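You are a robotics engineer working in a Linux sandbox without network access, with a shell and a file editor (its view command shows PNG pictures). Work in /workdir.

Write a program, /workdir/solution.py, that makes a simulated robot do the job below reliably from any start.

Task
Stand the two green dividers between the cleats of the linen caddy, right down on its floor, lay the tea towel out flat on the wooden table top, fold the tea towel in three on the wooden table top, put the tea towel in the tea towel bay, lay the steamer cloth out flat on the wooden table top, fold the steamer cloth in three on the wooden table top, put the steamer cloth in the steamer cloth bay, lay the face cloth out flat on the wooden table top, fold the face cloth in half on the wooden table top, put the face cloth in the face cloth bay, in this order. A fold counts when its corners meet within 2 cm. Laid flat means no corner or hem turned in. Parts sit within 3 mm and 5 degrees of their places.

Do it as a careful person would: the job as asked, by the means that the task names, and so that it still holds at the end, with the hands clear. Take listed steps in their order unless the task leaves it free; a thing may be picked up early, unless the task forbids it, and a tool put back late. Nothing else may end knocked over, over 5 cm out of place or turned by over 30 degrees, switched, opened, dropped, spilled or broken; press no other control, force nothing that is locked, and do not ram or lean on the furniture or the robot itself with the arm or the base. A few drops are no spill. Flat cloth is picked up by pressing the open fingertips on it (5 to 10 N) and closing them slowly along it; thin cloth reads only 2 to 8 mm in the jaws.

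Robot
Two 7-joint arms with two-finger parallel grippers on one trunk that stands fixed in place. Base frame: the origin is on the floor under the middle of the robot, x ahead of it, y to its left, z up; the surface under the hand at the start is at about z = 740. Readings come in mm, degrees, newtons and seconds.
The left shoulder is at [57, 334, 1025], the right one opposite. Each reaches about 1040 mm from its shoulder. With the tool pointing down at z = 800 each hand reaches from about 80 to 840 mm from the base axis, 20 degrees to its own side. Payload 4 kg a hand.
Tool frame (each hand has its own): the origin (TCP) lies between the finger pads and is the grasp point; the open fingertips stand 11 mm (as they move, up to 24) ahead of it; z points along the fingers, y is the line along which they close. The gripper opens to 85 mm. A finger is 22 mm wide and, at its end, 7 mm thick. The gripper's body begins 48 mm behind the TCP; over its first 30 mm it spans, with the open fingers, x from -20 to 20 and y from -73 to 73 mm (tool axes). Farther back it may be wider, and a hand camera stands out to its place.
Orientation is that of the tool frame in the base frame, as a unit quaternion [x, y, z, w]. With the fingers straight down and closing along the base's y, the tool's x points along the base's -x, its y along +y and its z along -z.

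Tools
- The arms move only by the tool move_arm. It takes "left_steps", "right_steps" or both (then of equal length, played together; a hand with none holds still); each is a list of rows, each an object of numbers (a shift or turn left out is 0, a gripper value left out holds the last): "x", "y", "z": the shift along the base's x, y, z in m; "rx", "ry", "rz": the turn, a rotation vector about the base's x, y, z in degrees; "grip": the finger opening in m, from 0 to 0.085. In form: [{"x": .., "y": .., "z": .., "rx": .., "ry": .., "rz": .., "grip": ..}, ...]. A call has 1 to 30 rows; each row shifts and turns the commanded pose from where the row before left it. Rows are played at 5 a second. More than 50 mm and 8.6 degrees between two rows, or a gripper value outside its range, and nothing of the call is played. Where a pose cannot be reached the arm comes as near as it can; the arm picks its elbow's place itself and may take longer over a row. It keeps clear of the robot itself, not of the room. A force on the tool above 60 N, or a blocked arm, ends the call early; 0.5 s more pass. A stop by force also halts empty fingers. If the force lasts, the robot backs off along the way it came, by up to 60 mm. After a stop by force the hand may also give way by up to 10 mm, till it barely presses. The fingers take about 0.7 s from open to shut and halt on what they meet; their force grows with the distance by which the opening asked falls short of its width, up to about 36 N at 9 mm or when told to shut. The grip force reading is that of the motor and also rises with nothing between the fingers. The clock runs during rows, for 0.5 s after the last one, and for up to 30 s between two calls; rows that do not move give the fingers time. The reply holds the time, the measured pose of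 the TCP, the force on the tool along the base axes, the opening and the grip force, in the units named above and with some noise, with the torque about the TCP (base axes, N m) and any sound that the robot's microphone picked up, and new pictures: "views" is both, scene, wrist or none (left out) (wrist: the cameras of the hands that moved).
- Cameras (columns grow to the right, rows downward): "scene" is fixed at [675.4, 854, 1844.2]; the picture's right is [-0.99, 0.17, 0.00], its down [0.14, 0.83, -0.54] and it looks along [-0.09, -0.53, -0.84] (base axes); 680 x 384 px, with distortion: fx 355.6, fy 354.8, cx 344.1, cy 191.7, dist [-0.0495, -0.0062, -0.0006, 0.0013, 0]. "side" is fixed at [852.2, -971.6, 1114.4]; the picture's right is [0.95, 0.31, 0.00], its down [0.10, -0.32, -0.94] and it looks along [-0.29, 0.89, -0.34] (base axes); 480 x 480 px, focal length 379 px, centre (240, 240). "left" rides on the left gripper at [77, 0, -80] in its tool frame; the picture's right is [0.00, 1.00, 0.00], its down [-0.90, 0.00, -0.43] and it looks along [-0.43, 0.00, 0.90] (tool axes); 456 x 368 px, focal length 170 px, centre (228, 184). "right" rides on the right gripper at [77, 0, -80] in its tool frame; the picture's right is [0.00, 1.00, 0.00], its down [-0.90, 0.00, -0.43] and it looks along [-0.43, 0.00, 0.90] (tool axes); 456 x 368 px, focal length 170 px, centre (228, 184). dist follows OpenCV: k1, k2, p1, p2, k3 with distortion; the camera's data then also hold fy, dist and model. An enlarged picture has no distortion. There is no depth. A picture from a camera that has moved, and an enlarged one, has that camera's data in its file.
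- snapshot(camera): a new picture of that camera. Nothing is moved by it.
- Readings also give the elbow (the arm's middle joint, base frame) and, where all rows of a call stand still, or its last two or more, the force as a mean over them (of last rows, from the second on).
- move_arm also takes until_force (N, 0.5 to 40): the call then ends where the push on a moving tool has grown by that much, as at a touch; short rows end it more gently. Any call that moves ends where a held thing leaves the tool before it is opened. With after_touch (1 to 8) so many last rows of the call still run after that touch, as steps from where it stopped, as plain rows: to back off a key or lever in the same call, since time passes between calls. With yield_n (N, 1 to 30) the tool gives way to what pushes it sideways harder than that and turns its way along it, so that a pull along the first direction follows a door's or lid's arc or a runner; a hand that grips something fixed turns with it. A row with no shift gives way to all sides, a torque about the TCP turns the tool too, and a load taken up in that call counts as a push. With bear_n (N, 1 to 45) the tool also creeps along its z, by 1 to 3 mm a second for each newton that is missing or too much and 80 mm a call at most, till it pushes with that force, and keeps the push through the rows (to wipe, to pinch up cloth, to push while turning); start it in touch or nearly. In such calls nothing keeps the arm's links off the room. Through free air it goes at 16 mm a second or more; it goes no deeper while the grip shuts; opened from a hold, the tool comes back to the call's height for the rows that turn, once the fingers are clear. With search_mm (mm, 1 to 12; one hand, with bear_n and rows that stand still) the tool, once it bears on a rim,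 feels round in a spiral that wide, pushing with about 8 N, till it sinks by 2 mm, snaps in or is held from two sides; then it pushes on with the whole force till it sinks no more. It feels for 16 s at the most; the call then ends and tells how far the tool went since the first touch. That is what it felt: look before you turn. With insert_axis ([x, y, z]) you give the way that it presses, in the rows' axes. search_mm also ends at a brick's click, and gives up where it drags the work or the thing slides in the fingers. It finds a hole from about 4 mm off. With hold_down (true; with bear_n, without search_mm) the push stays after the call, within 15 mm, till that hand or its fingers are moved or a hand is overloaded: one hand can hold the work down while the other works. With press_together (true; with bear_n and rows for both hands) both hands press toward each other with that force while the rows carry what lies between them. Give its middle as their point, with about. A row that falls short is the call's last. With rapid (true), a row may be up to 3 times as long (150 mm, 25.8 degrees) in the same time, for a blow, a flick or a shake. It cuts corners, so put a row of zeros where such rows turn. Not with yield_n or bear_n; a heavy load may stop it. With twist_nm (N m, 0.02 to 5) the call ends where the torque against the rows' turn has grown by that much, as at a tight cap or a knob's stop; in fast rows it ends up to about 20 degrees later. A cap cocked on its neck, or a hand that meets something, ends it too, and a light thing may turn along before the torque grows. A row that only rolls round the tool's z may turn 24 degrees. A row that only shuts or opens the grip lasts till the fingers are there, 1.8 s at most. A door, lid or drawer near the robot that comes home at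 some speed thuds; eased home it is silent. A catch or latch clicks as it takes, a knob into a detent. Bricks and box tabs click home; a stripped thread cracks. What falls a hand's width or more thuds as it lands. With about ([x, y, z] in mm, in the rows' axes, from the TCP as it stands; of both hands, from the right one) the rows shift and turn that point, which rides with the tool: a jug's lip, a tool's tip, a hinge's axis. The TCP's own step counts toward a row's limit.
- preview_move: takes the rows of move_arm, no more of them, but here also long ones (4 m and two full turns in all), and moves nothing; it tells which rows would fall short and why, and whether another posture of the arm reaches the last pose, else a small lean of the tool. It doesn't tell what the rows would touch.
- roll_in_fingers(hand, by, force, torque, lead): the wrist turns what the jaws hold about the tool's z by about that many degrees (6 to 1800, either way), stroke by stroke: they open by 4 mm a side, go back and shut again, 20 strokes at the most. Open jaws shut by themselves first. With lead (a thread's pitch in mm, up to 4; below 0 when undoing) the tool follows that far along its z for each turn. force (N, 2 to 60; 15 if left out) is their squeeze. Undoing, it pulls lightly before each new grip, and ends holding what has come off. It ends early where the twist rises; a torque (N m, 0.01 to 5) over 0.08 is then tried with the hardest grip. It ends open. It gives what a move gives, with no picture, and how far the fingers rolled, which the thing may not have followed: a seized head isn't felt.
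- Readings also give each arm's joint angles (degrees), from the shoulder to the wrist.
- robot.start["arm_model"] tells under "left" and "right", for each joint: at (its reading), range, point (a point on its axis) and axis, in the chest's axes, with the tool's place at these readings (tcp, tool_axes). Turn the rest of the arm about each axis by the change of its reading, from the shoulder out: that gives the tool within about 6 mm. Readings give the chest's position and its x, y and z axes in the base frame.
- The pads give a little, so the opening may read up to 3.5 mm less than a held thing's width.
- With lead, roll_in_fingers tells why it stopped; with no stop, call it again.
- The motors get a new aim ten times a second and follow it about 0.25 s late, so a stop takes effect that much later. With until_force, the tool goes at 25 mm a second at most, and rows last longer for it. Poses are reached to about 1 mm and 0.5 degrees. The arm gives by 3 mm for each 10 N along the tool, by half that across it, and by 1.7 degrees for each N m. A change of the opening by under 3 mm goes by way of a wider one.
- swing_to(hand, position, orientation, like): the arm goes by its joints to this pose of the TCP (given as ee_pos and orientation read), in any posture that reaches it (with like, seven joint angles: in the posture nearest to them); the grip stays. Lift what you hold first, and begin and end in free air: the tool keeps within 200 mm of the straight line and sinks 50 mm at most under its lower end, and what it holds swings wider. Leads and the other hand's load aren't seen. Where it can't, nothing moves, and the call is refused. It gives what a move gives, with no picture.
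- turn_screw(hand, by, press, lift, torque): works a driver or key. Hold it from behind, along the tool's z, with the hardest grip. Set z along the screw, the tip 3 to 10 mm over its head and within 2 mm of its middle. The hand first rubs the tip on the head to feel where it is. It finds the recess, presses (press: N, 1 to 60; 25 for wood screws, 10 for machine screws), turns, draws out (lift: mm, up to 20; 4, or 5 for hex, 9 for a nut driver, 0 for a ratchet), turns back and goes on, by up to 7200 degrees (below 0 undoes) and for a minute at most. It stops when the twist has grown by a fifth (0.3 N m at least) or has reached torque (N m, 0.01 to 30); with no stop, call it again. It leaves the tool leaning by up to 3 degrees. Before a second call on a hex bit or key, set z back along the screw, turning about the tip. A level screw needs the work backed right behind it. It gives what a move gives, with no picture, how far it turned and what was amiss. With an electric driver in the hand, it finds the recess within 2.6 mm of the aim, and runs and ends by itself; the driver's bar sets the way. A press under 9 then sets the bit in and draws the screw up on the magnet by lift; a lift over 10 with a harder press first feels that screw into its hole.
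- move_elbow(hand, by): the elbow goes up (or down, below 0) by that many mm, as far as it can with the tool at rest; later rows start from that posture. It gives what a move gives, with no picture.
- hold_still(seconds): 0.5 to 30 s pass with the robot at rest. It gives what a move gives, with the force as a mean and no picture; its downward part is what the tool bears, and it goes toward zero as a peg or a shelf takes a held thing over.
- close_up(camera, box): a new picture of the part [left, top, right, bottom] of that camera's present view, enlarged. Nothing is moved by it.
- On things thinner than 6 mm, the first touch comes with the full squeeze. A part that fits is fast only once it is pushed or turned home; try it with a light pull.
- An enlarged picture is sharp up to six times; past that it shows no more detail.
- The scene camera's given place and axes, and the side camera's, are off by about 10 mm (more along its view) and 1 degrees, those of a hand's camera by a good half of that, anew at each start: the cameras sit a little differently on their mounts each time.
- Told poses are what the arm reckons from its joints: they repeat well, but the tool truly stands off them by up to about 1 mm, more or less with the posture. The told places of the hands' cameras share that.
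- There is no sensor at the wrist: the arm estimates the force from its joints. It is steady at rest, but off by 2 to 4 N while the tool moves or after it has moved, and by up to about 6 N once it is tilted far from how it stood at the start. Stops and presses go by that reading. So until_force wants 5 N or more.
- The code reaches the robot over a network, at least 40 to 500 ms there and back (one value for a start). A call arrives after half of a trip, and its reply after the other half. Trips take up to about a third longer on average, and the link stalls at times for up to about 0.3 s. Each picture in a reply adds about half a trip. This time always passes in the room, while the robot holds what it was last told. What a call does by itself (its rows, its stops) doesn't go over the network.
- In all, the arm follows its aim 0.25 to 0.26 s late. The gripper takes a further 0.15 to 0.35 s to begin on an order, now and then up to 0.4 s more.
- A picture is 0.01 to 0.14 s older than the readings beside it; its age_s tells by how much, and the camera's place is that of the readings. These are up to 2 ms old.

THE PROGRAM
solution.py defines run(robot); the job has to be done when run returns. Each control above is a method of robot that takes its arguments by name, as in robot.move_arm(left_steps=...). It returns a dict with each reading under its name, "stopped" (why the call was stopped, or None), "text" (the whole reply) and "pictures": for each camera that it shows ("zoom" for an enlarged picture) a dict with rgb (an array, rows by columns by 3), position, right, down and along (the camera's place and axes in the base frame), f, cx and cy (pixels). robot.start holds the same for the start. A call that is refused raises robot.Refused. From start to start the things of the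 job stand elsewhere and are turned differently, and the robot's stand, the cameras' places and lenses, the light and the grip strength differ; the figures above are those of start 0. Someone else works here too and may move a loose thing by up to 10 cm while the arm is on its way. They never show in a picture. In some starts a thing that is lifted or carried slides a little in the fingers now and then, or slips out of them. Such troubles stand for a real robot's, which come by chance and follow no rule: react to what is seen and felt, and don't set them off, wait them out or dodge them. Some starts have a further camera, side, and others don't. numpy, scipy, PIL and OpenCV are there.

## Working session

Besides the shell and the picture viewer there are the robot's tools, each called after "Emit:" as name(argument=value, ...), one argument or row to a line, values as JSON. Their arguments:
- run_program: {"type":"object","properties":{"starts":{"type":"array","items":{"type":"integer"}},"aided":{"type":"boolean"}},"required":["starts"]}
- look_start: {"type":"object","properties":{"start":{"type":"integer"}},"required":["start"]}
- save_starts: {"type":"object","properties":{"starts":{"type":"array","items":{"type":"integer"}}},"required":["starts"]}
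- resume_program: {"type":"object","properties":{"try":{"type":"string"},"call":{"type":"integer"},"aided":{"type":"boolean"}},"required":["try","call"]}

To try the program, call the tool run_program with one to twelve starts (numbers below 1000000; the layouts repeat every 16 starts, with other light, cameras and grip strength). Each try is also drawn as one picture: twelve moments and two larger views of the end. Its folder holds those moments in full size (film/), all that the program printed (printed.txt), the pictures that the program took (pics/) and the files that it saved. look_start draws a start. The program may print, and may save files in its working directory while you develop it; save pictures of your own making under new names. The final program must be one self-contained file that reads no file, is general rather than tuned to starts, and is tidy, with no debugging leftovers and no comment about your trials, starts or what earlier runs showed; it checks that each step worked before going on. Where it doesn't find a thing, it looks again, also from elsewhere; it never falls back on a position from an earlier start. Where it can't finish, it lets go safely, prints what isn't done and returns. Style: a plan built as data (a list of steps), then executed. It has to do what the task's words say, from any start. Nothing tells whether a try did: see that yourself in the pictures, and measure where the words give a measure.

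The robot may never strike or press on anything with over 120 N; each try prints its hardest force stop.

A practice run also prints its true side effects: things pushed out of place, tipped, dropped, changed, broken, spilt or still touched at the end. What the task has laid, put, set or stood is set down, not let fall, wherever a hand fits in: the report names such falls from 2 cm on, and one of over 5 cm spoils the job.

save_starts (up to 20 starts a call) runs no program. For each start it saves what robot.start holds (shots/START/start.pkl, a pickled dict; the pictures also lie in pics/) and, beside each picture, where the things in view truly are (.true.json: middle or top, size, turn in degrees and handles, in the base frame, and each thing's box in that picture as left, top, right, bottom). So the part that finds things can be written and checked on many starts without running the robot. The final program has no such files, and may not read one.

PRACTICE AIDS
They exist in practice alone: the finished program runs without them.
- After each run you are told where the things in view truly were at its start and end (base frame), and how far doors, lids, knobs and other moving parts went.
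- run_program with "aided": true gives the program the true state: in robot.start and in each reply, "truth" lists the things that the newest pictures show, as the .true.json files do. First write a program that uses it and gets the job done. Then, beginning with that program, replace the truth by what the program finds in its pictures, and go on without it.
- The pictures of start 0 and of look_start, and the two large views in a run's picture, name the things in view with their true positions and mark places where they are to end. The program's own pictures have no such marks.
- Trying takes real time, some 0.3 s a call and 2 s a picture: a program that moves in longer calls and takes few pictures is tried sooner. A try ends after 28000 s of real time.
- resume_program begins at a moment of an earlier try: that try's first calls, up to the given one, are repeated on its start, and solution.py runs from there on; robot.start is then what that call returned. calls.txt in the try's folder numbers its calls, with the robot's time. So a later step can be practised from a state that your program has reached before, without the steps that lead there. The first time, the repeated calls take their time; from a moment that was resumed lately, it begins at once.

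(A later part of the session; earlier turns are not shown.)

```bash
cd /workdir; cat dev/p2_view.py dev/p3_bench.py
```

```text
# ---------------------------------------------------------------- pictures

HAND_OUTLINE = [(0.0, 0.66), (0.42, 0.66), (0.28, 0.42), (0.26, 0.12), (0.56, 0.12), (0.92, 0.42), (1.6, 0.62), (1.6, 1.3), (0.0, 1.3)]

WOOD, PINE, GREEN, BLUE, PINK, GREY = range(6)
COLOURS = np.array([(0.29, -0.24, 0.0), (0.13, -0.42, 0.10), (-0.33, -0.30, -0.08),
                    (-0.28, 0.25, 0.0), (0.38, 0.09, 0.08), (0.01, -0.01, 0.14)], np.float32)


def disc(radius):
    return cv2.getStructuringElement(cv2.MORPH_ELLIPSE, (2 * round(radius) + 1,) * 2)


def morph(mask, operation, radius):
    return cv2.morphologyEx(mask.astype(np.uint8), operation, disc(radius)) > 0


def blobs(mask):
    """The connected parts of a mask, largest first."""
    _, labels, stats, _ = cv2.connectedComponentsWithStats(mask.astype(np.uint8))
    return (labels == 1 + k for k in np.argsort(-stats[1:, cv2.CC_STAT_AREA]))


def nearest(values, centres):
    return np.argmin([((values - centre) ** 2).sum(-1) for centre in centres], 0)


class Box(namedtuple("Box", "centre angle size")):
    """A rectangle on the table; its first size runs along the heading angle."""

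    def point(self, local):
        along = bearing(self.angle)
        return self.centre + np.asarray(local, float) @ [along, across(along)]

    def local(self, xy):
        along = bearing(self.angle)
        return (xy - self.centre) @ np.transpose([along, across(along)])

    def holds(self, xy, margin=0.0):
        return np.all(np.abs(self.local(xy)) < np.array(self.size) / 2 + margin, axis=-1)

    def corners(self, margin=0.0):
        return self.point(np.array([(-1, -1), (1, -1), (1, 1), (-1, 1)]) * (np.array(self.size) / 2 + margin))


class View:
    """One picture with the geometry of its hand camera; mount is the correction of the camera's told place."""

    def __init__(self, picture, mount, opening=85.0):
        self.picture, self.opening = picture, opening
        told = Rotation.from_matrix(np.transpose([picture[k] for k in ("right", "down", "along")]))
        self.axes = (told * Rotation.from_rotvec(mount[3:], degrees=True)).as_matrix()
        self.eye = picture["position"] + told.apply(mount[:3])
        self.focal = picture["f"]
        self.centre = np.array([picture["cx"], picture["cy"]]) - 0.5

    def pixels(self, points):
        local = (np.asarray(points, float) - self.eye) @ self.axes
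        return local[..., :2] / np.maximum(local[..., 2:], 1.0) * self.focal + self.centre

    def on_level(self, pixels, z):
        slopes = (np.asarray(pixels, float) - self.centre) / self.focal
        rays = np.concatenate([slopes, np.ones_like(slopes[..., :1])], -1) @ self.axes.T
        return (self.eye + rays * (z - self.eye[2]) / rays[..., 2:])[..., :2]

    def clear_part(self):
        """The pixels that the hand's own fingers do not cover."""
        clear = np.ones(self.picture["rgb"].shape[:2], np.uint8)
        outline = np.array(HAND_OUTLINE if self.opening > 80 else [(0.0, 0.08), (0.56, 0.08), *HAND_OUTLINE[5:]])
        for side in (1, -1):
            cv2.fillPoly(clear, [np.int32(outline * (side, 1) * self.focal + self.centre)], 0)
        return cv2.erode(clear, disc(1), borderValue=0)


class Plan:
    """A view redrawn as a map of one level: rows run along x, columns along y."""

    def __init__(self, view, low, high, z, cell=1.0):
        self.view, self.low, self.z, self.cell = view, np.array(low, float), z, cell
        xs, ys = (np.arange(a, b, cell) for a, b in zip(low, high))
        grid = np.stack(np.broadcast_arrays(xs[:, None], ys[None, :], z), -1)
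        where = view.pixels(grid).astype(np.float32)
        self.rgb = cv2.remap(view.picture["rgb"], where, None, cv2.INTER_CUBIC)
        self.seen = cv2.remap(view.clear_part(), where, None, cv2.INTER_NEAREST) > 0

    def xy(self, cells):
        """Base-frame places of (column, row) cells."""
        return self.low + np.asarray(cells, float)[..., ::-1] * self.cell

    def cells(self, xy):
        return ((np.asarray(xy, float) - self.low) / self.cell)[..., ::-1]

    def places(self, mask):
        return self.xy(np.argwhere(mask)[:, ::-1])

    def inside(self, polygon):
        return cv2.fillPoly(np.zeros(self.seen.shape, np.uint8), [np.int32(np.round(self.cells(polygon)))], 1) > 0

    def sample(self, image, xy):
        return cv2.remap(image.astype(np.float32), self.cells(xy).astype(np.float32), None, cv2.INTER_LINEAR)

    @cached_property
    def classes(self):
        """The nearest of COLOURS for each cell, -1 where unseen; the colours adapt to the light of this picture."""
        logs = np.log(cv2.GaussianBlur(self.rgb.astype(np.float32), (0, 0), 0.8) + 4)
        colour = np.stack([logs[..., 0] - logs[..., 1], logs[..., 2] - logs[..., 1], 0.25 * (logs.mean(-1) - 4.6)], -1)
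        sample, centres = colour[self.seen][::17], COLOURS.copy()
        for _ in range(3):
            labels = nearest(sample, centres)
            for k in range(len(centres)):
                if (labels == k).sum() * self.cell ** 2 > 300:
                    centres[k] = COLOURS[k] + np.clip(np.median(sample[labels == k], 0) - COLOURS[k], -0.09, 0.09)
        return np.where(self.seen, nearest(colour, centres), -1)

    def fit(self, image, box, patches, reaches):
        """Shift and turn a box until its patches (middle, size) frame bright parts of the image; also tells the share of each side that fits."""
        points, normals = [], []
        for (middle, size), axis, side in itertools.product(patches, (0, 1), (-1, 1)):
            normal = side * np.eye(2)[axis]
            for share in np.linspace(-0.35, 0.35, 9):
                points.append(middle + (normal / 2 + share * np.eye(2)[1 - axis]) * size)
                normals.append(normal)
        points, normals = np.array(points), np.array(normals)
        terms = np.c_[normals, np.radians(points[:, 0] * normals[:, 1] - points[:, 1] * normals[:, 0]), np.abs(normals)]
        for reach in reaches:
            steps = np.arange(-reach, reach + 0.1, 0.5)
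            profiles = self.sample(cv2.GaussianBlur(image.astype(np.float32), (0, 0), 1.0), box.point(points[:, None] + steps[:, None] * normals[:, None]))
            fall = -np.gradient(profiles, axis=1)
            weights = np.maximum(fall - 0.6 * fall.max(1, keepdims=True), 0) + 1e-9
            offsets = weights @ steps / weights.sum(1)
            result = least_squares(lambda change: terms @ change - offsets, np.zeros(5), loss="soft_l1", f_scale=0.5)
            box = box._replace(centre=box.point(result.x[:2]), angle=box.angle + result.x[2])
        fits = (np.abs(result.fun) < 1.2) & (fall.max(1) > 0.25 * np.median(fall.max(1))) & (np.abs(result.x[3:]).max() < 4.5)
        return box, fits.reshape(len(patches), 4, -1).mean((0, 2))

    def grain(self):
        grey = np.log(self.rgb.astype(np.float32).sum(-1) + 30)
        return cv2.GaussianBlur(grey, (0, 0), 1.0) - cv2.GaussianBlur(grey, (0, 0), 5.0)


def grain_matches(one, other, surface, search):
    """Places in two plans of equal extent at which the same patch of wood grain shows."""
    half = 20
    grains = [p.grain() for p in (one, other)]
    bare = [cv2.erode(np.uint8(morph(np.isin(p.classes, surface), cv2.MORPH_CLOSE, 2)), np.ones((2 * half + 15,) * 2), borderValue=0) for p in (one, other)]
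    room = half + search
    pairs = []
    for r, c in itertools.product(*(range(room, n - room, half) for n in one.seen.shape)):
        if bare[0][r, c] and bare[1][r, c]:
            fit = cv2.matchTemplate(grains[1][r - room:r + room, c - room:c + room], grains[0][r - half:r + half, c - half:c + half], cv2.TM_CCOEFF_NORMED)
            _, best, _, (u, v) = cv2.minMaxLoc(fit)
            if best > 0.5 and 0 < u < 2 * search and 0 < v < 2 * search:
                peak = [(a - b) / (2 * (a + b - 2 * best) - 1e-9) for a, b in (fit[v, [u - 1, u + 1]], fit[[v - 1, v + 1], u])]
                pairs.append([(c, r), (c + u - search + peak[0], r + v - search + peak[1])])
    return one.xy(np.reshape(pairs, (-1, 2, 2)) - 0.5)


def camera_mount(pictures, low, high, z, surface):
    """The correction of a hand camera's place that makes the table look the same in all these pictures."""
    mount = np.zeros(6)
    for search in (22, 4):
        plans = [Plan(View(p, mount), low, high, z, 1.3) for p in pictures]
        links = []
        for pair in itertools.combinations(range(len(plans)), 2):
            places = grain_matches(plans[pair[0]], plans[pair[1]], surface, search)
            links.append([(k, plans[k].view.pixels(np.insert(places[:, side], 2, z, 1))) for side, k in enumerate(pair)])

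        def misfit(trial):
            views = [View(p, trial) for p in pictures]
            gaps = [views[i].on_level(a, z) - views[j].on_level(b, z) for (i, a), (j, b) in links]
            return np.r_[np.concatenate(gaps).ravel(), trial / (6, 6, 6, 0.7, 0.7, 0.7)]

        for scale in (5.0, 1.0):
            mount = least_squares(misfit, mount, loss="cauchy", f_scale=scale, x_scale=(6, 6, 6, 1, 1, 1)).x
    if (np.abs(misfit(mount)) < 1).sum() < 120:
        raise Trouble("too little of the table shows to true the hand camera on it")
    return mount


# ---------------------------------------------------------------- the table and the caddy

CADDY_SIZE, CADDY_FLOOR, CADDY_RIM, CLEAT_HEIGHT = (481.0, 316.0), 6.0, 45.0, 33.0
DIVIDER_TOP, DIVIDER_HEIGHT = np.array([298.0, 12.0]), 43.0
SLOTS = {"far": 68.5, "near": -61.5}
Marks = namedtuple("Marks", "colour height patches")
LABELS = Marks(GREY, CADDY_FLOOR, [(np.array([along, 0.0]), np.array([32.0, 150.0])) for along in (-149.3, 3.6, 153.1)])
SEATED_DIVIDERS = Marks(GREEN, CADDY_FLOOR + DIVIDER_HEIGHT, [(np.array([along, 0.0]), DIVIDER_TOP[::-1]) for along in SLOTS.values()])
ROOM = ((130.0, -620.0), (1100.0, 1020.0))
COUNTER_CORNER = (40.0, 265.0)
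CAMERA = (77.0, 0.0, -80.0)


def find_table(plans):
    """The near right and far left corners of the wooden top in plans of equal extent."""
    wood = np.sum([p.classes == WOOD for p in plans], 0) > 0.5 * np.sum([p.seen for p in plans], 0)
    top = next(blobs(morph(wood, cv2.MORPH_OPEN, 4)), None)
    if top is None or top.sum() * plans[0].cell ** 2 < 1e5:
        raise Trouble("no wooden table top in view")
    rows, columns = (np.flatnonzero(top.sum(axis) * plans[0].cell > 70) for axis in (1, 0))
    return plans[0].xy((columns[0], rows[0])), plans[0].xy((columns[-1], rows[-1]))


def find_caddy(view, z, marks):
    """The caddy, placed by the white labels on its floor or by the dividers in it; None if they do not show."""
    plan = Plan(view, *ROOM, z + marks.height, 3.0)
    marked = np.float32(plan.classes == marks.colour)
    ground = np.float32(plan.classes == PINE if marks is LABELS else plan.seen & (plan.classes != marks.colour))
    best = (0.0, None)
    for angle in range(-18, 19, 2):
        inner, border = np.zeros((2, 151, 151), np.float32)
        for middle, size in marks.patches:
            patch = Box(turned(middle, angle), angle, size)
            for stencil, margin in ((inner, 0), (border, 15)):
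                cv2.fillPoly(stencil, [np.int32(patch.corners(margin)[:, ::-1] / plan.cell + 75.5)], 1)
        border -= inner
        score = cv2.filter2D(marked, -1, inner / inner.sum()) * cv2.filter2D(ground, -1, border / border.sum())
        _, peak, _, cell = cv2.minMaxLoc(score)
        if peak > best[0]:
            best = (peak, Box(plan.xy(cell), angle, CADDY_SIZE))
    if best[0] < (0.25 if marks is LABELS else 0.45):
        return None
    plan = Plan(view, best[1].centre - 240, best[1].centre + 240, z + marks.height, 0.8)
    if marks is LABELS:
        caddy, shares = plan.fit(plan.rgb[..., 2], best[1], marks.patches, (7, 4, 3))
        return caddy if shares.mean() > 0.55 else None
    return plan.fit(plan.classes == GREEN, best[1], marks.patches, (14, 12))[0]


class Bench:
    """Knows the table and the caddy, and takes the hands and their cameras about over them."""

    def __init__(self, robot):
        self.robot = robot
        self.arms = Arms(robot)
        self.mount = {hand: np.zeros(6) for hand in HANDS}
        self.z = 740.0
        self.low, self.high = np.array(ROOM)
        self.caddy = None
        self.last_lay = {}
        self.places, self.creases = {}, {}
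        self.misses, self.doubted = [], np.zeros(2)

    def stances(self, hand, tips, yaw, grip=None, level=False):
        """The poses with the fingertips here, the most upright first; level keeps both tips equally high."""
        axis = at(across(bearing(yaw if level else self.arms.azimuth(hand, tips))), 0)
        for lean in sorted(range(-32, 33 if tips[2] < self.z + 60 else 57, 4), key=abs):
            rot = Rotation.from_rotvec(-lean * axis, degrees=True) * tool(yaw)
            pose = Pose(tips + 11 * abs(math.sin(math.radians(lean))) * UP - TIP * rot.apply(UP), rot, grip)
            if self.arms.slack(hand, pose) > 0 and self.clear(pose):
                yield pose

    def stance(self, hand, tips, yaw, grip=None, level=False):
        return next(self.stances(hand, tips, yaw, grip, level), None)

    def within_reach(self, hand, pose):
        """The pose itself, or one that leans enough to put the fingertips in the same place."""
        return pose if self.arms.slack(hand, pose) > -8 else self.stance(hand, tips_of(pose), yaw_of(pose), pose.grip) or pose

    def clear(self, pose):
        """Whether the hand's body stays off the table and off the counter at the table's near left corner."""
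        (x, y, z), radius = balls(pose)[2:].T, HAND_BALLS[2:, 3]
        at_counter = (x - radius < self.low[0] + COUNTER_CORNER[0]) & (y + radius > self.high[1] - COUNTER_CORNER[1])
        return not np.any(at_counter & (z - radius < self.z + 260) | (z - radius < self.z + 15))

    def on_table(self, xy, margin):
        """Whether a place is on the table and this far from the caddy."""
        return bool(np.all((self.low + 4 < xy) & (xy < self.high - 4))) and not self.caddy.holds(xy, margin)

    def approach(self, hand, goal, height):
        """Waypoints from where the hand is, not lower than this height on the way, to the goal."""
        start = self.arms.aim[hand]
        height = min(height, max(start.pos[2], goal.pos[2]) + length((goal.pos - start.pos)[:2]) / 2)
        first = self.within_reach(hand, raised(start, max(height - start.pos[2], 0)))
        last = self.within_reach(hand, raised(goal, max(height - goal.pos[2], 0), goal.grip))
        twists = [wrap(yaw_of(p) - self.arms.azimuth(hand, p.pos)) for p in (start, goal)]
        middle = between(first, last, 0.5)
        if abs(twists[0] - twists[1]) > 140 or self.arms.slack(hand, middle) < 0:
            tips = tips_of(middle)
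            middle = self.stance(hand, tips, self.arms.azimuth(hand, tips) + np.mean(twists)) or middle
        return [start, first, middle._replace(grip=goal.grip), last, goal]

    def travel(self, goals, height=120.0):
        """Take hands through free air to these poses, together or in turn so that they keep apart."""
        routes = {hand: self.approach(hand, goal, self.z + height) for hand, goal in goals.items()}
        for order in ([list(goals)], [[h] for h in goals], [[h] for h in reversed(goals)]):
            now, gaps = dict(self.arms.aim), []
            for group in order:
                gaps.append(self.arms.path_gap({h: routes[h] if h in group else [now[h]] * 5 for h in HANDS}))
                now.update({h: goals[h] for h in group})
            if min(gaps) > min(0.0, self.arms.gap(self.arms.aim) - 1):
                for group in order:
                    self.arms.go({hand: routes[hand][1:] for hand in group})
                return
        if all(length(self.arms.aim[h].pos - self.rest(h).pos) < 10 for h in HANDS):
            raise Trouble("the hands would meet")
        self.arms.go({hand: self.approach(hand, self.rest(hand), self.z + height)[1:] for hand in HANDS})
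        self.travel(goals, height)

    def rest(self, hand):
        """A pose in which the hand is out of the other's way."""
        side = self.caddy.centre[1] + (-20 if hand == "right" else 680)
        return Pose(np.array([self.caddy.centre[0] - 40, side, self.z + 230]), tool(0, 10))

    def camera_over(self, hand, xy, height, yaw=0.0, pitch=5.0):
        """A pose with the hand's camera this high over a place, or as near to it as the arm reaches."""
        outward = bearing(self.arms.azimuth(hand, xy))
        for nudge, lean in itertools.product((0, -40, 40, -80, 80, -140, 140, -220, -320, -450), (0, 7, -7, 14, 21, 28)):
            rot = Rotation.from_rotvec(-lean * at(across(outward), 0), degrees=True) * tool(yaw, pitch)
            pose = Pose(at(xy + nudge * outward, self.z + height) - rot.apply(CAMERA), rot, 85.0)
            if self.arms.slack(hand, pose) > 0 and self.clear(pose):
                return pose
        raise Trouble("no place to look from")

    def view(self, hand, around=None):
        """A new picture of the hand's camera, enlarged to these points if any are given."""
        if around is None:
            return View(self.robot.snapshot(camera=hand)["pictures"][hand], self.mount[hand], self.arms.opening(hand))
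        pose = self.arms.measured(hand)
        slopes = (around - pose.pos - pose.rot.apply(CAMERA)) @ pose.rot.apply([(0, 1, 0), (-0.9, 0, -0.43), (-0.43, 0, 0.9)]).T
        pixels = slopes[:, :2] / slopes[:, 2:] * 170 + (228, 184)
        half = min(max(np.ptp(pixels, axis=0) / (456, 368)) / 2 + 0.02, 0.5) * np.array([456, 368])
        middle = np.clip((pixels.min(0) + pixels.max(0)) / 2, half, (456, 368) - half)
        box = [round(v) for v in (*(middle - half), *(middle + half))]
        return View(self.robot.close_up(camera=hand, box=box)["pictures"]["zoom"], self.mount[hand])

    def survey(self):
        """Find the table and the caddy, and true each hand camera on pictures from several sides."""
        starts = {"left": (520, 400), "right": (520, -250)}
        for hand in HANDS:
            self.arms.swing(hand, Pose(at(starts[hand], self.z + 390), tool(0, 18)))
        views = {hand: [self.view(hand)] for hand in HANDS}
        self.low, self.high = find_table([Plan(views[h][0], *ROOM, self.z, 4.0) for h in HANDS])
        self.caddy = find_caddy(views["right"][0], self.z, LABELS)
        if self.caddy is None:
            self.search_caddy(LABELS)
        centres = {"left": self.caddy.centre + (20, 640), "right": self.caddy.centre}
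        for offset, height, yaw, pitch in (((20, 60), 330, 75, 15), ((-90, 0), 300, 0, 25), ((70, -60), 310, -75, 15)):
            self.travel({hand: self.camera_over(hand, centres[hand] + offset, height, yaw, pitch) for hand in HANDS})
            for hand in HANDS:
                views[hand].append(self.view(hand))
        self.feel_table(Plan(views["left"][2], self.low, self.high, self.z, 4.0))
        floor = self.caddy.corners(20)
        areas = {"left": ((self.low[0], floor[:, 1].max()), self.high, self.z, (WOOD,)),
                 "right": (floor.min(0), floor.max(0), self.z + CADDY_FLOOR, (PINE, GREY))}
        for hand in HANDS:
            self.mount[hand] = camera_mount([v.picture for v in views[hand]], *areas[hand])
        self.low, self.high = find_table([Plan(View(v.picture, self.mount[h]), *ROOM, self.z, 4.0) for h in HANDS for v in views[h]])

    def feel_table(self, plan):
        """Touch a bare spot of the table to learn its height."""
        room = cv2.distanceTransform(np.pad(np.uint8(plan.classes == WOOD), 1), cv2.DIST_L2, 3)[1:-1, 1:-1] * plan.cell
        spots = plan.places(room > min(70, 0.8 * room.max()))
        spot = spots[np.argmin(np.linalg.norm(spots - self.arms.aim["left"].pos[:2], axis=1))]
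        above = self.stance("left", at(spot, self.z + 22), yaw_of(self.arms.aim["left"]), 0.0)
        self.travel({"left": above})
        if self.arms.move({"left": raised(above, -50)}, 25, until_force=7):
            raise Trouble("the table is not where it seemed")
        self.z = tips_of(self.arms.measured("left"))[2]
        self.arms.go({"left": raised(above, 150)})

    def search_caddy(self, marks):
        """Look for the caddy with the right hand, from more than one place if need be; gives the view that shows it."""
        first = self.caddy.centre if self.caddy else np.array([560.0, -200.0])
        for offset, height, yaw in (((0, 0), 340, 90), ((0, 0), 450, 0), ((0, 120), 480, 0), ((0, -120), 480, 0)):
            self.travel({"right": self.camera_over("right", first + offset, height, yaw, 8)})
            view = self.view("right")
            caddy = find_caddy(view, self.z, marks)
            if caddy:
                self.caddy = caddy
                return view
        raise Trouble("the caddy is not to be found")

    def free_hands(self):
        """Set down whatever is still held, and lift the hands."""
        for hand in HANDS:
            now = self.arms.aim[hand]
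            if self.arms.holds(hand):
                self.arms.move({hand: raised(now, self.z - tips_of(now)[2])}, 25, until_force=8)
                self.arms.move({hand: Pose(grip=30.0)})
            now = self.arms.aim[hand]
            if tips_of(now)[2] < self.z + 60:
                self.arms.move({hand: self.within_reach(hand, raised(now, 70))}, 120)
```

```bash
cd /workdir; cat dev/p4_dividers.py
```

```text
# ---------------------------------------------------------------- dividers

def loose_dividers(bench, view):
    """The tops of the green bars that stand outside the caddy."""
    plan = Plan(view, (bench.low[0] - 60, bench.caddy.centre[1]), bench.high, bench.z + DIVIDER_HEIGHT, 2.0)
    green = morph(plan.classes == GREEN, cv2.MORPH_OPEN, 1)
    glint = morph(green, cv2.MORPH_DILATE, 5) & (plan.classes == GREY)
    points = plan.places((green | glint) & ~plan.inside(bench.caddy.corners(2)))
    tops, unclaimed = [], points
    for _ in range(4):
        lines = []
        for angle in range(180):
            counts = np.convolve(np.histogram(unclaimed @ across(bearing(angle)), np.arange(-1501, 1502, 2))[0], [1, 2, 3, 3, 3, 2, 1], "same")
            lines.append((counts.max(), angle, 2 * counts.argmax() - 1500))
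        _, angle, offset = max(lines)
        line = Box(offset * across(bearing(angle)), angle, DIVIDER_TOP)
        along, aside = line.local(points).T
        filled = np.histogram(along[np.abs(aside) < 5], np.arange(-1502, 1503, 4))[0] > 2
        score = np.convolve(filled, np.r_[[-2] * 3, 0, [1] * 73, 0, [-2] * 3], "same")
        if score.max() > 25 and max(lines)[0] > 300:
            tops.append(line._replace(centre=line.point((4 * np.median(np.flatnonzero(score == score.max())) - 1500, 0))))
        unclaimed = unclaimed[np.abs(line.local(unclaimed)[:, 1]) > 25]
    return tops


def spot_divider(bench):
    """Bring the right camera straight over a loose divider and measure its top."""
    arms = bench.arms
    lookouts = [Box(bench.caddy.point(p), 0.0, DIVIDER_TOP) for p in ((-30, 235), (-30, 380), (-30, 60), (120, 330))]
    tops = loose_dividers(bench, bench.view("right"))
    for _ in range(7):
        if not tops and not lookouts:
            break
        aim = tops[0] if tops else lookouts.pop(0)
        azimuth = arms.azimuth("right", aim.centre)
        aim = aim._replace(angle=azimuth + wrap(aim.angle - azimuth, 180))
        bench.travel({"right": bench.camera_over("right", aim.point((50, 0)), 305 if tops else 420, aim.angle, 12)})
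        tops = sorted(loose_dividers(bench, bench.view("right")), key=lambda top: length(top.centre - aim.centre))
        if tops and np.all(np.abs(aim.local(tops[0].centre)) < (30, 8)) and abs(wrap(tops[0].angle - aim.angle, 180)) < 4:
            z, frame = bench.z + DIVIDER_HEIGHT, tops[0].corners(25)
            plan = Plan(bench.view("right", np.insert(frame, 2, z, 1)), frame.min(0), frame.max(0), z, 0.6)
            greenness = np.log((plan.rgb[..., 1] + 4.0) / (plan.rgb[..., 0] + 4.0))
            top, shares = plan.fit(greenness, tops[0], [(np.zeros(2), DIVIDER_TOP)], (12, 5, 3))
            if shares.min() > 0.5:
                return top._replace(angle=aim.angle + wrap(top.angle - aim.angle, 180))
    raise Trouble("no loose divider is to be found")


def divider_grasp(bench, top):
    """The hand's pose on an upright divider, and the one rolled just enough to be in reach; the divider follows that roll."""
    tips = at(top.centre, bench.z + 24)
    for roll, pitch in sorted(itertools.product(range(-12, 13, 4), range(-32, 33, 4)), key=lambda lean: 8 * abs(lean[0]) + abs(lean[1])):
        rot = tool(top.angle, pitch)
        level = Pose(tips + 11 * abs(math.sin(math.radians(pitch))) * UP - TIP * rot.apply(UP), rot)
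        grasp = pivoted(level, tips, at(bearing(top.angle), 0), roll)
        if bench.arms.slack("right", grasp) > 0 and bench.clear(grasp):
            return level, grasp
    raise Trouble("the divider is out of reach")


def pick_divider(bench):
    """Grip a loose divider by its middle; gives its top as it stood and the hand's two poses on it."""
    arms = bench.arms
    top = spot_divider(bench)
    level, grasp = divider_grasp(bench, top)
    if bench.caddy.holds(top.centre, 36):
        grasp = shifted(grasp, at(2.5 * across(bearing(bench.caddy.angle)), 0))
    bench.travel({"right": raised(grasp, 32, 23.0)})
    arms.settle("right", raised(grasp, 28))
    if green_share(bench.view("right"), [at(top.point((along, 0)), bench.z + DIVIDER_HEIGHT) for along in range(-90, 31, 5)]) < 0.6:
        raise Trouble("the divider has been moved")
    if arms.move({"right": grasp}, 25, until_force=7):
        arms.settle("right", grasp)
        arms.move({"right": [Pose(grip=0.0), Pose()]})
    if not 8 < arms.opening("right") < 15:
        arms.go({"right": [Pose(grip=23.0), raised(grasp, 80)]})
        raise Trouble("the fingers missed the divider")
    return top, level, grasp


def green_share(view, points):
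    """How many of these points in space look green, as a share."""
    red, green, _ = cv2.remap(view.picture["rgb"], np.float32(view.pixels([points])), None, cv2.INTER_LINEAR)[0].T + 4.0
    return float(np.mean(green > 1.15 * red))


def way_into_slot(bench, seat, floor):
    """Poses that feel the held divider in, leaning so that an edge leads: one end to the wall, then its side to the cleats."""
    lengthwise, sideways = (at(bearing(bench.caddy.angle + turn), 0) for turn in (90, 0))
    options = []
    for side, lean in itertools.product((-1, 1), (20, 14)):
        leaning = pivoted(seat, floor + side * DIVIDER_TOP[1] / 2 * sideways, lengthwise, side * lean)
        slanted = pivoted(leaning, floor + DIVIDER_TOP[0] / 2 * lengthwise, sideways, -2.2)
        steps = [(slanted, -3, -3, 12), (slanted, -3, -3, 0), (slanted, 2, -3, 0), (leaning, 1.6, -3, 2), (leaning, 1.2, -3, -2.5),
                 (leaning, 1.2, 2, -2.5), (seat, 1.2, 1.6, -2.5), (seat, 1.2, 1.6, -8)]
        steps = [shifted(pose, along * lengthwise + side * aside * sideways + (CLEAT_HEIGHT + height) * UP) for pose, along, aside, height in steps]
        options.append((min(bench.arms.slack("right", steps[0]), 10) + lean / 10, steps))
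    return max(options, key=lambda option: option[0])[1]


def is_seated(bench, slot):
    """Whether a divider shows in this slot from wall to wall and, pressed on its top, proves to stand on the floor."""
    view, z = bench.search_caddy(LABELS), bench.z + CADDY_FLOOR + DIVIDER_HEIGHT
    for end in (-1, 1):
        if green_share(view, [at(bench.caddy.point((SLOTS[slot] + aside, end * along)), z) for along in range(70, 145, 6) for aside in (-2, 2)]) < 0.4:
            return False
    touch = bench.stance("right", at(bench.caddy.point((SLOTS[slot], 0)), z), bench.caddy.angle, 0.0, level=True)
    bench.travel({"right": raised(touch, 24, 0.0)})
    bench.arms.move({"right": raised(touch, -8)}, 25, until_force=10)
    height = bench.arms.measured("right").pos[2] - touch.pos[2]
    bench.arms.go({"right": raised(touch, 70)})
    return abs(height) < 2.5


def seat_divider(bench, slot):
    """Stand a loose divider between a pair of cleats, down on the caddy's floor."""
    arms = bench.arms
    if is_seated(bench, slot):
        return
    top, level, grasp = pick_divider(bench)
    turn = Rotation.from_euler("z", bench.caddy.angle + math.copysign(90, top.angle + 30) - top.angle, degrees=True)
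    floor = at(bench.caddy.point((SLOTS[slot], 0)), bench.z + CADDY_FLOOR)
    seat = Pose(floor + turn.apply(level.pos - at(top.centre, bench.z)), turn * level.rot)
    entry, *way = way_into_slot(bench, seat, floor)
    if arms.move({"right": [raised(grasp, 62), raised(entry, 6), entry]}, 200):
        arms.settle("right", entry)
        if arms.move({"right": way[:5]}, 20, until_force=14) and arms.move({"right": way[5:]}, 20, until_force=14):
            arms.move({"right": raised(way[-1], 5 - CLEAT_HEIGHT)}, 20, until_force=14)
    seated = arms.measured("right").pos[2] < seat.pos[2] + 8 and arms.opening("right") > 8
    if not seated and arms.opening("right") > 8:
        upright = raised(way[-1], arms.aim["right"].pos[2] - way[-1].pos[2] + 1)
        arms.move({"right": [upright, raised(seat, 56)]}, 40)
        arms.go({"right": [raised(grasp, 62), raised(grasp, 24)]}, 200)
        arms.move({"right": raised(grasp, -3)}, 25, until_force=9)
    arms.go({"right": [Pose(grip=30.0), raised(arms.aim["right"], 70)]})
    if not (seated and is_seated(bench, slot)):
        raise Trouble("the divider did not go down between the cleats")
```

```bash
cd /workdir; cat dev/p5_shape.py dev/p6_grip.py
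```

```text
# ---------------------------------------------------------------- seeing cloth

Cloth = namedtuple("Cloth", "name colour length width thickness layers bay bay_width")
TEA_TOWEL = Cloth("tea towel", BLUE, 380.0, 250.0, 2.0, 3, -150.0, 165.0)
STEAMER_CLOTH = Cloth("steamer cloth", GREY, 250.0, 250.0, 2.0, 3, 3.5, 118.0)
FACE_CLOTH = Cloth("face cloth", PINK, 240.0, 240.0, 5.0, 2, 153.5, 158.0)
CLOTHS = (TEA_TOWEL, STEAMER_CLOTH, FACE_CLOTH)

Tip = namedtuple("Tip", "index xy inward angle")


def fabric(plan, cloth):
    """The cells of a plan that show this cloth; the tea towel's white checks are told by the blue beside them."""
    blue = morph(plan.classes == BLUE, cv2.MORPH_OPEN, 1.5 / plan.cell)
    checks = morph(blue, cv2.MORPH_DILATE, 9 / plan.cell) & np.isin(plan.classes, (BLUE, GREY))
    mask = checks if cloth.colour == BLUE else (plan.classes == cloth.colour) & ~checks
    return morph(morph(mask, cv2.MORPH_CLOSE, 1.5 / plan.cell), cv2.MORPH_OPEN, 1 / plan.cell)


class Shape:
    """The outline of a cloth seen from above, as points a millimetre apart that run counterclockwise."""

    def __init__(self, plan, mask):
        self.plan = plan
        contour = max(cv2.findContours(np.uint8(mask), cv2.RETR_EXTERNAL, cv2.CHAIN_APPROX_NONE)[0], key=len)
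        self.mask = cv2.fillPoly(np.zeros(mask.shape, np.uint8), [contour], 1) > 0
        self.area = self.mask.sum() * plan.cell ** 2
        self.centre = plan.places(self.mask).mean(0)
        ring = gaussian_filter1d(plan.xy(contour[:, 0]), 1.0, axis=0, mode="wrap")
        ring = np.vstack([ring, ring[:1]])
        run = np.r_[0, np.cumsum(np.linalg.norm(np.diff(ring, axis=0), axis=1))]
        self.outline = np.transpose([np.interp(np.arange(0, run[-1], 1.0), run, ring[:, k]) for k in (0, 1)])

    def stretch_of(self, first, last):
        return self.outline[np.arange(first, last + 1) % len(self.outline)]

    @cached_property
    def tips(self):
        """The outward bends of the outline."""
        ahead, behind = (np.roll(self.outline, shift, 0) - self.outline for shift in (-14, 14))
        bend = np.degrees(np.arctan2(behind[:, 1] * ahead[:, 0] - behind[:, 0] * ahead[:, 1], (behind * ahead).sum(1))) % 360
        tips = []
        for k in np.flatnonzero((bend < 150) & (bend == minimum_filter1d(bend, 25, mode="wrap"))):
            sides = [self.stretch_of(k + 5, k + 20), self.stretch_of(k - 20, k - 5)[::-1]]
            ways = [unit(side[8:].mean(0) - side[:8].mean(0)) for side in sides]
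            angle = (heading(ways[1]) - heading(ways[0])) % 360
            tips.append(Tip(k, self.outline[k], bearing(heading(ways[0]) + angle / 2), angle))
        return tips

    @cached_property
    def frame(self):
        """The four corners, counterclockwise, at which straight lines along the outline's sides meet."""
        corners = cv2.boxPoints(cv2.minAreaRect(np.float32(self.outline))).astype(float)
        corners = corners[np.argsort([heading(corner - self.centre) for corner in corners])]
        for reach in (25, 8):
            lines = []
            for start, end in zip(corners, np.roll(corners, -1, 0)):
                way = unit(end - start)
                along, aside = ((self.outline - start) @ np.transpose([way, across(way)])).T
                side = self.outline[(np.abs(aside) < reach) & (along > 12) & (along < length(end - start) - 12)]
                line = cv2.fitLine(np.float32(side), cv2.DIST_L1, 0, 0.01, 0.01).ravel() if len(side) > 30 else np.r_[way, start]
                lines.append(np.r_[across(line[:2]), -across(line[:2]) @ line[2:]])
            meetings = np.cross(np.roll(lines, 1, 0), lines)
            corners = meetings[:, :2] / meetings[:, 2:]
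        return corners

    @cached_property
    def sides(self):
        """The length of the frame from each corner to the next."""
        return np.linalg.norm(np.roll(self.frame, -1, 0) - self.frame, axis=1)

    def size_errors(self, long, short):
        """How much longer each side of the frame is than that of a rectangle of this size."""
        return min((self.sides - size for size in ((long, short) * 2, (short, long) * 2)), key=length)

    def nearest_point(self, xy):
        return self.outline[np.argmin(np.linalg.norm(self.outline - xy, axis=1))]

    def depth(self, xy):
        """How far inside the outline each place lies; below 0 outside."""
        inside, outside = (cv2.distanceTransform(np.uint8(mask), cv2.DIST_L2, 5) for mask in (self.mask, ~self.mask))
        cells = np.clip(np.int32(np.round(self.plan.cells(xy))), 0, np.array(self.mask.shape[::-1]) - 1)
        return (inside - outside)[cells[..., 1], cells[..., 0]] * self.plan.cell


def cloth_on_table(bench, plan, cloth):
    """The largest patch of this cloth in a plan, the caddy left out; None if there is none to speak of."""
    mask = next(blobs(fabric(plan, cloth) & ~plan.inside(bench.caddy.corners(3))), None)
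    return Shape(plan, mask) if mask is not None and mask.sum() * plan.cell ** 2 > 4000 else None


def overview(bench, place, height=470.0):
    bench.travel({"left": bench.camera_over("left", place + (45, 0), height), "right": bench.rest("right")})
    return Plan(bench.view("left"), bench.low + 4, bench.high - 4, bench.z, 2.0)


def find_cloth(bench, cloth):
    """Bring the left camera over a cloth and give its shape."""
    lookouts = [bench.caddy.point(p) for p in ((40, 560), (100, 760), (150, 330), (-100, 400))]
    place = bench.places.get(cloth, lookouts[0])
    for _ in range(8):
        shape = cloth_on_table(bench, overview(bench, place), cloth)
        if shape is None and not lookouts:
            break
        if shape is None:
            place = lookouts.pop(0)
            continue
        low, high = np.maximum(shape.outline.min(0) - 45, bench.low + 4), np.minimum(shape.outline.max(0) + 45, bench.high - 4)
        if length((low + high) / 2 - place) < 75:
            view = bench.view("left", np.insert(Box((low + high) / 2, 0.0, high - low).corners(), 2, bench.z, 1))
            shape = cloth_on_table(bench, Plan(view, low, high, bench.z + cloth.thickness, 0.8), cloth)
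            if shape:
                bench.places[cloth] = shape.centre
                return shape
        place = (low + high) / 2
    raise Trouble("the %s is not to be found on the table" % cloth.name)


def bay_of(bench, cloth):
    return Box(bench.caddy.point((cloth.bay, 0)), bench.caddy.angle, (cloth.bay_width, DIVIDER_TOP[0] + 2))


def cloth_in_bay(bench, cloth):
    """Bring the right camera over a cloth's bay and give the shape of what shows of the cloth there, if any."""
    bay = bay_of(bench, cloth)
    bench.travel({"left": bench.rest("left"), "right": bench.camera_over("right", bay.point((0, 35)), 340, bay.angle + 90, 12)})
    frame, z = bay.corners(45), bench.z + CADDY_FLOOR + cloth.layers * cloth.thickness
    plan = Plan(bench.view("right", np.insert(frame, 2, z, 1)), frame.min(0), frame.max(0), z, 0.8)
    mask = max(itertools.islice(blobs(fabric(plan, cloth)), 4), key=lambda mask: (mask & plan.inside(bay.corners())).sum(), default=None)
    return Shape(plan, mask) if mask is not None and mask.sum() * plan.cell ** 2 > 6000 else None


def has_moved(bench, cloth, shape, hand, rise):
    """Whether the camera of a hand that hovers over a cloth sees it elsewhere; rise is how high the cloth may stand."""
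    view = bench.view(hand)
    plan = Plan(view, np.maximum(view.eye[:2] - 190, bench.low + 6), np.minimum(view.eye[:2] + 190, bench.high - 6), shape.plan.z, 2.0)
    wrong = 0
    for mask, sign in ((plan.classes == WOOD, 1), (fabric(plan, cloth) & ~plan.inside(bench.caddy.corners(60)), -1)):
        places = plan.places(mask)
        leeway = 8 + rise * np.linalg.norm(places - view.eye[:2], axis=1) / (view.eye[2] - bench.z - rise)
        wrong += (sign * shape.depth(places) > leeway).sum() * plan.cell ** 2
    return wrong > 500


# ---------------------------------------------------------------- holding cloth

Hold = namedtuple("Hold", "xy inward floor", defaults=(0.0,))
Bite = namedtuple("Bite", "opening tilt swivel crosswise force", defaults=(False, 9.0))
Station = namedtuple("Station", "xy z turn span", defaults=(0.0, None))


class Touch(namedtuple("Touch", "pose drift")):
    """Shut fingertips on the table; the hand moves by drift for each millimetre that they open."""

    def opened(self, opening):
        """The pose in which the lower fingertip touches the table at this opening; the fingers swing on links."""
        slope = abs(self.pose.rot.apply([0, 1, 0])[2])
        reach = math.sqrt(57 ** 2 - (opening / 2 - 6) ** 2) - 56.7
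        return Pose(self.pose.pos + at(self.drift * opening, (opening / 2 + 7) * slope + reach), self.pose.rot, float(opening))


class Finger:
    """One hand's part in a grip. The outer fingertip comes down on the hold and gathers the cloth toward the inner one."""

    def __init__(self, bench, hand, hold, yaw, bite, middle):
        self.bench, self.hand, self.hold, self.yaw, self.bite = bench, hand, hold, yaw, bite
        way = bearing(yaw if bite.crosswise else yaw + 90)
        self.inward = way * np.sign(way @ hold.inward)
        self.place = hold.xy + bite.opening * self.inward
        self.offset = self.place - middle
        touches = (Touch(pivoted(pose, tips_of(pose), at(across(self.inward), 0), -bite.tilt), -0.5 * self.inward)
                   for pose in bench.stances(hand, at(self.place, bench.z + hold.floor), yaw, level=True))
        self.touch = next((touch for touch in touches if bench.arms.slack(hand, touch.opened(bite.opening)) > 0), None)

    def fits(self, shape):
        """Whether both fingertips come down on the table, clear of the caddy and of other cloths."""
        if self.touch is None or self.hold.floor > 0:
            return self.touch is not None
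        places = self.place + (np.outer((-0.5, 0, 0.5), bearing(self.yaw + 90)) + self.touch.drift) * (self.bite.opening + 4)
        other = (shape.plan.sample(np.isin(shape.plan.classes, (BLUE, PINK, GREY)), places[None])[0] > 0.5) & (shape.depth(places) < -5)
        return not other.any() and all(self.bench.on_table(xy, 24) for xy in places)

    def carrying(self, station):
        offset = self.offset if station.span is None else unit(self.offset) * station.span / 2
        place = (self.hand, at(station.xy + turned(offset, station.turn), self.bench.z + station.z), self.yaw + station.turn)
        return station.z < 10 and self.bench.stance(*place, level=True) or self.bench.stance(*place)

    def strain(self, poses, route):
        """A cost for leaning and twisting the hand; None if the wrist cannot follow the route."""
        if any(pose is None for pose in poses):
            return None
        turns = [0, 0, 0] + [station.turn for station in route]
        twists = [self.yaw + turn - self.bench.arms.azimuth(self.hand, pose.pos) for turn, pose in zip(turns, poses)]
        leans = [math.degrees(math.acos(min(-pose.rot.apply(UP)[2], 1))) for pose in (poses[2], poses[-1])]
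        slope = abs(poses[-1].rot.apply([0, 1, 0])[2])
        return None if np.abs(twists).max() > 150 else 1.5 * leans[0] + 0.6 * leans[1] + 300 * slope + 0.1 * np.abs(twists).max()


def finger_options(bench, shape, hand, hold, bite, middle, route):
    """The ways in which a hand can take a hold and follow a route, as (cost, finger, poses)."""
    options = []
    for swivel, side in itertools.product({0, bite.swivel / 2, -bite.swivel / 2, bite.swivel, -bite.swivel}, (0, 180) if bite.crosswise else (90, -90)):
        azimuth = bench.arms.azimuth(hand, hold.xy)
        finger = Finger(bench, hand, hold, azimuth + wrap(heading(hold.inward) + swivel + side - azimuth), bite, middle)
        if finger.fits(shape) and abs(finger.yaw + route[-1].turn - bench.arms.azimuth(hand, route[-1].xy)) < 170:
            wide = finger.touch.opened(bite.opening)
            poses = [raised(wide, 60), wide, finger.touch.opened(0), *map(finger.carrying, route)]
            strain = finger.strain(poses, route)
            if strain is not None:
                options.append((strain + 0.8 * abs(swivel), finger, poses))
    return options


def middle_of(holds, bite):
    """The point between the hands once they have shut on these holds."""
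    return np.mean([hold.xy + bite.opening * hold.inward for hold in holds], 0)


def choose_grip(bench, shape, holds, bite, routes=None):
    """The easiest way to take these holds and follow one of the (cost, stations) routes; None if there is none."""
    middle = middle_of(holds, bite)
    routes = routes or [(0, [Station(middle, 50)])]
    best, best_cost = None, math.inf
    for (route_cost, route), hands in itertools.product(routes, itertools.permutations(HANDS, len(holds))):
        leftward = (holds[0].xy - holds[-1].xy) * (1 if hands[0] == "left" else -1)
        crossed = any(turned(unit(leftward), turn)[1] < -0.25 for turn in [0] + [station.turn for station in route])
        if crossed or route_cost > best_cost:
            continue
        resting = {hand: [bench.rest(hand)] * (len(route) + 3) for hand in HANDS}
        for choice in itertools.product(*(finger_options(bench, shape, hand, hold, bite, middle, route) for hand, hold in zip(hands, holds))):
            costs, fingers, paths = zip(*choice)
            if route_cost + sum(costs) < best_cost and bench.arms.path_gap(resting | dict(zip(hands, paths))) > 8:
                best, best_cost = Grip(bench, fingers, route, route_cost + sum(costs)), route_cost + sum(costs)
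    return best


class Grip:
    """One or two hands that pinch a cloth and take it along a route."""

    def __init__(self, bench, fingers, route, cost):
        self.bench, self.arms, self.route, self.cost = bench, bench.arms, route, cost
        self.fingers = {finger.hand: finger for finger in fingers}
        self.touches = {finger.hand: finger.touch for finger in fingers}
        self.bite = fingers[0].bite

    def hover(self, opening):
        goals = {hand: self.bench.within_reach(hand, raised(touch.opened(opening), 60, opening)) for hand, touch in self.touches.items()}
        self.bench.travel({hand: self.bench.rest(hand) for hand in HANDS} | goals)

    def stroke(self, openings, height, force, drag=(0.0, 0.0)):
        """Press the fingertips on the cloth, slide them through these openings, then drag the cloth by so much."""
        arms = self.arms
        arms.move({hand: raised(touch.opened(openings[0]), height) for hand, touch in self.touches.items()}, 120)
        for _ in range(4):
            arms.move({hand: [Pose()] * 5 for hand in self.touches}, bear_n=force)
            if min(arms.force(hand)[2] for hand in self.touches) > 0.6 * force:
                break
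        paths = {hand: [Pose(arms.aim[hand].pos + touch.opened(opening).pos - touch.opened(openings[0]).pos + (k / 50, 0, 0), None, opening)
                        for k, opening in enumerate(openings[1:], 1)] for hand, touch in self.touches.items()}
        arms.move({hand: path + [shifted(path[-1], at(drag, 0))] for hand, path in paths.items()}, 50, bear_n=force)

    def take(self, cloth, shape, rise):
        """Pinch the cloth, unless it has been moved; lets go again if a hand comes up empty."""
        self.hover(self.bite.opening)
        if length(shape.centre - self.bench.doubted) > 4 and any(has_moved(self.bench, cloth, shape, hand, rise) for hand in self.fingers):
            self.bench.doubted = shape.centre
            raise Trouble("the %s has been moved" % cloth.name)
        self.stroke([*np.arange(self.bite.opening, 3.9, -5.0), 0.0, 0.0], 2 + 1.5 * cloth.thickness, self.bite.force)
        for _ in range(2):
            slack = [hand for hand in self.fingers if self.arms.holds(hand) and self.arms.state[hand + "_finger_force"] < 20]
            if slack:
                self.arms.move({hand: [Pose(grip=max(self.arms.opening(hand) + 1.5, 3.5)), Pose(grip=0.0)] for hand in slack})
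        self.arms.move({hand: raised(self.arms.aim[hand], 12) for hand in self.fingers}, 60)
        missed = [finger.hold.xy for hand, finger in self.fingers.items() if not self.arms.holds(hand)]
        self.bench.misses = self.bench.misses + missed if missed else []
        if missed:
            self.unpinch(cloth)
            raise Trouble("the fingers missed the %s" % cloth.name)

    def span(self):
        return length(np.subtract(*(tips_of(self.arms.measured(hand)) for hand in self.fingers)))

    def paths(self, stations):
        paths = {hand: [f.carrying(station) for station in stations] for hand, f in self.fingers.items()}
        return None if any(pose is None for path in paths.values() for pose in path) else paths

    def carry(self, stations, speed):
        """Go through the stations; if that fails or a hand loses its hold, put the cloth down on the table."""
        paths = self.paths(stations)
        if not (paths and self.arms.move(paths, speed) and all(map(self.arms.holds, self.fingers))):
            self.put_down()
            raise Undone("the cloth could not be carried: %s" % (self.arms.state["stopped"] or "it slipped or was out of reach"))

    def stretch(self, station, most):
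        """Draw the hands apart till the cloth is taut between them; gives the span that leaves it so."""
        paths = self.paths([station._replace(span=most)])
        if paths and most > self.span() and not self.arms.move(paths, 16, until_force=6):
            return self.span() - 5
        return self.span()

    def put_down(self):
        """Lower whatever is held to the middle of the table, the hands staying as they are to each other."""
        tips = np.mean([tips_of(self.arms.aim[hand]) for hand in self.fingers], 0)
        goal = work_area(self.bench).centre - (60, 0)
        for height in (max(tips[2], self.bench.z + 150), self.bench.z + 12):
            paths = {}
            for hand in self.fingers:
                now = self.arms.aim[hand]
                others = np.mean([tips_of(self.arms.aim[h]) for h in self.fingers], 0)
                place = at(goal + (tips_of(now) - others)[:2], height)
                paths[hand] = self.bench.stance(hand, place, yaw_of(now)) or Pose(place - TIP * now.rot.apply(UP), now.rot)
            self.arms.move(paths, 200)
        self.let_go()

    def unpinch(self, cloth, turn=0.0, drag=(0.0, 0.0)):
        """Undo the pinch where the hands are now, turned by so much: the fingers open on the table and draw the crease flat."""
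        for hand, finger in self.fingers.items():
            now = self.arms.aim[hand]
            self.touches[hand] = Touch(raised(now, self.bench.z + finger.hold.floor - tips_of(now)[2]), -0.5 * turned(finger.inward, turn))
        self.stroke(np.arange(0, self.bite.opening + 12, 6.0), 2 + cloth.thickness, 6, drag)
        self.arms.move({hand: self.bench.within_reach(hand, raised(self.arms.aim[hand], 70)) for hand in self.fingers})

    def let_go(self, way=(0.0, 0.0)):
        """Open the fingers, easing the pinched edge over along this way, and lift the hands clear."""
        now = {hand: self.arms.aim[hand] for hand in self.fingers}
        self.arms.move({hand: [Pose(grip=22.0), shifted(pose, at(way, 1)), shifted(pose, at(way, 70))] for hand, pose in now.items()}, 120)


def work_area(bench):
    """The stretch of table beside the caddy that both hands reach."""
    near, right = max(bench.low[0] + 36, 335.0), bench.caddy.corners()[:, 1].max() + 60
    return Box(np.array([near + 210, right + 135]), 0.0, (420.0, 270.0))
```

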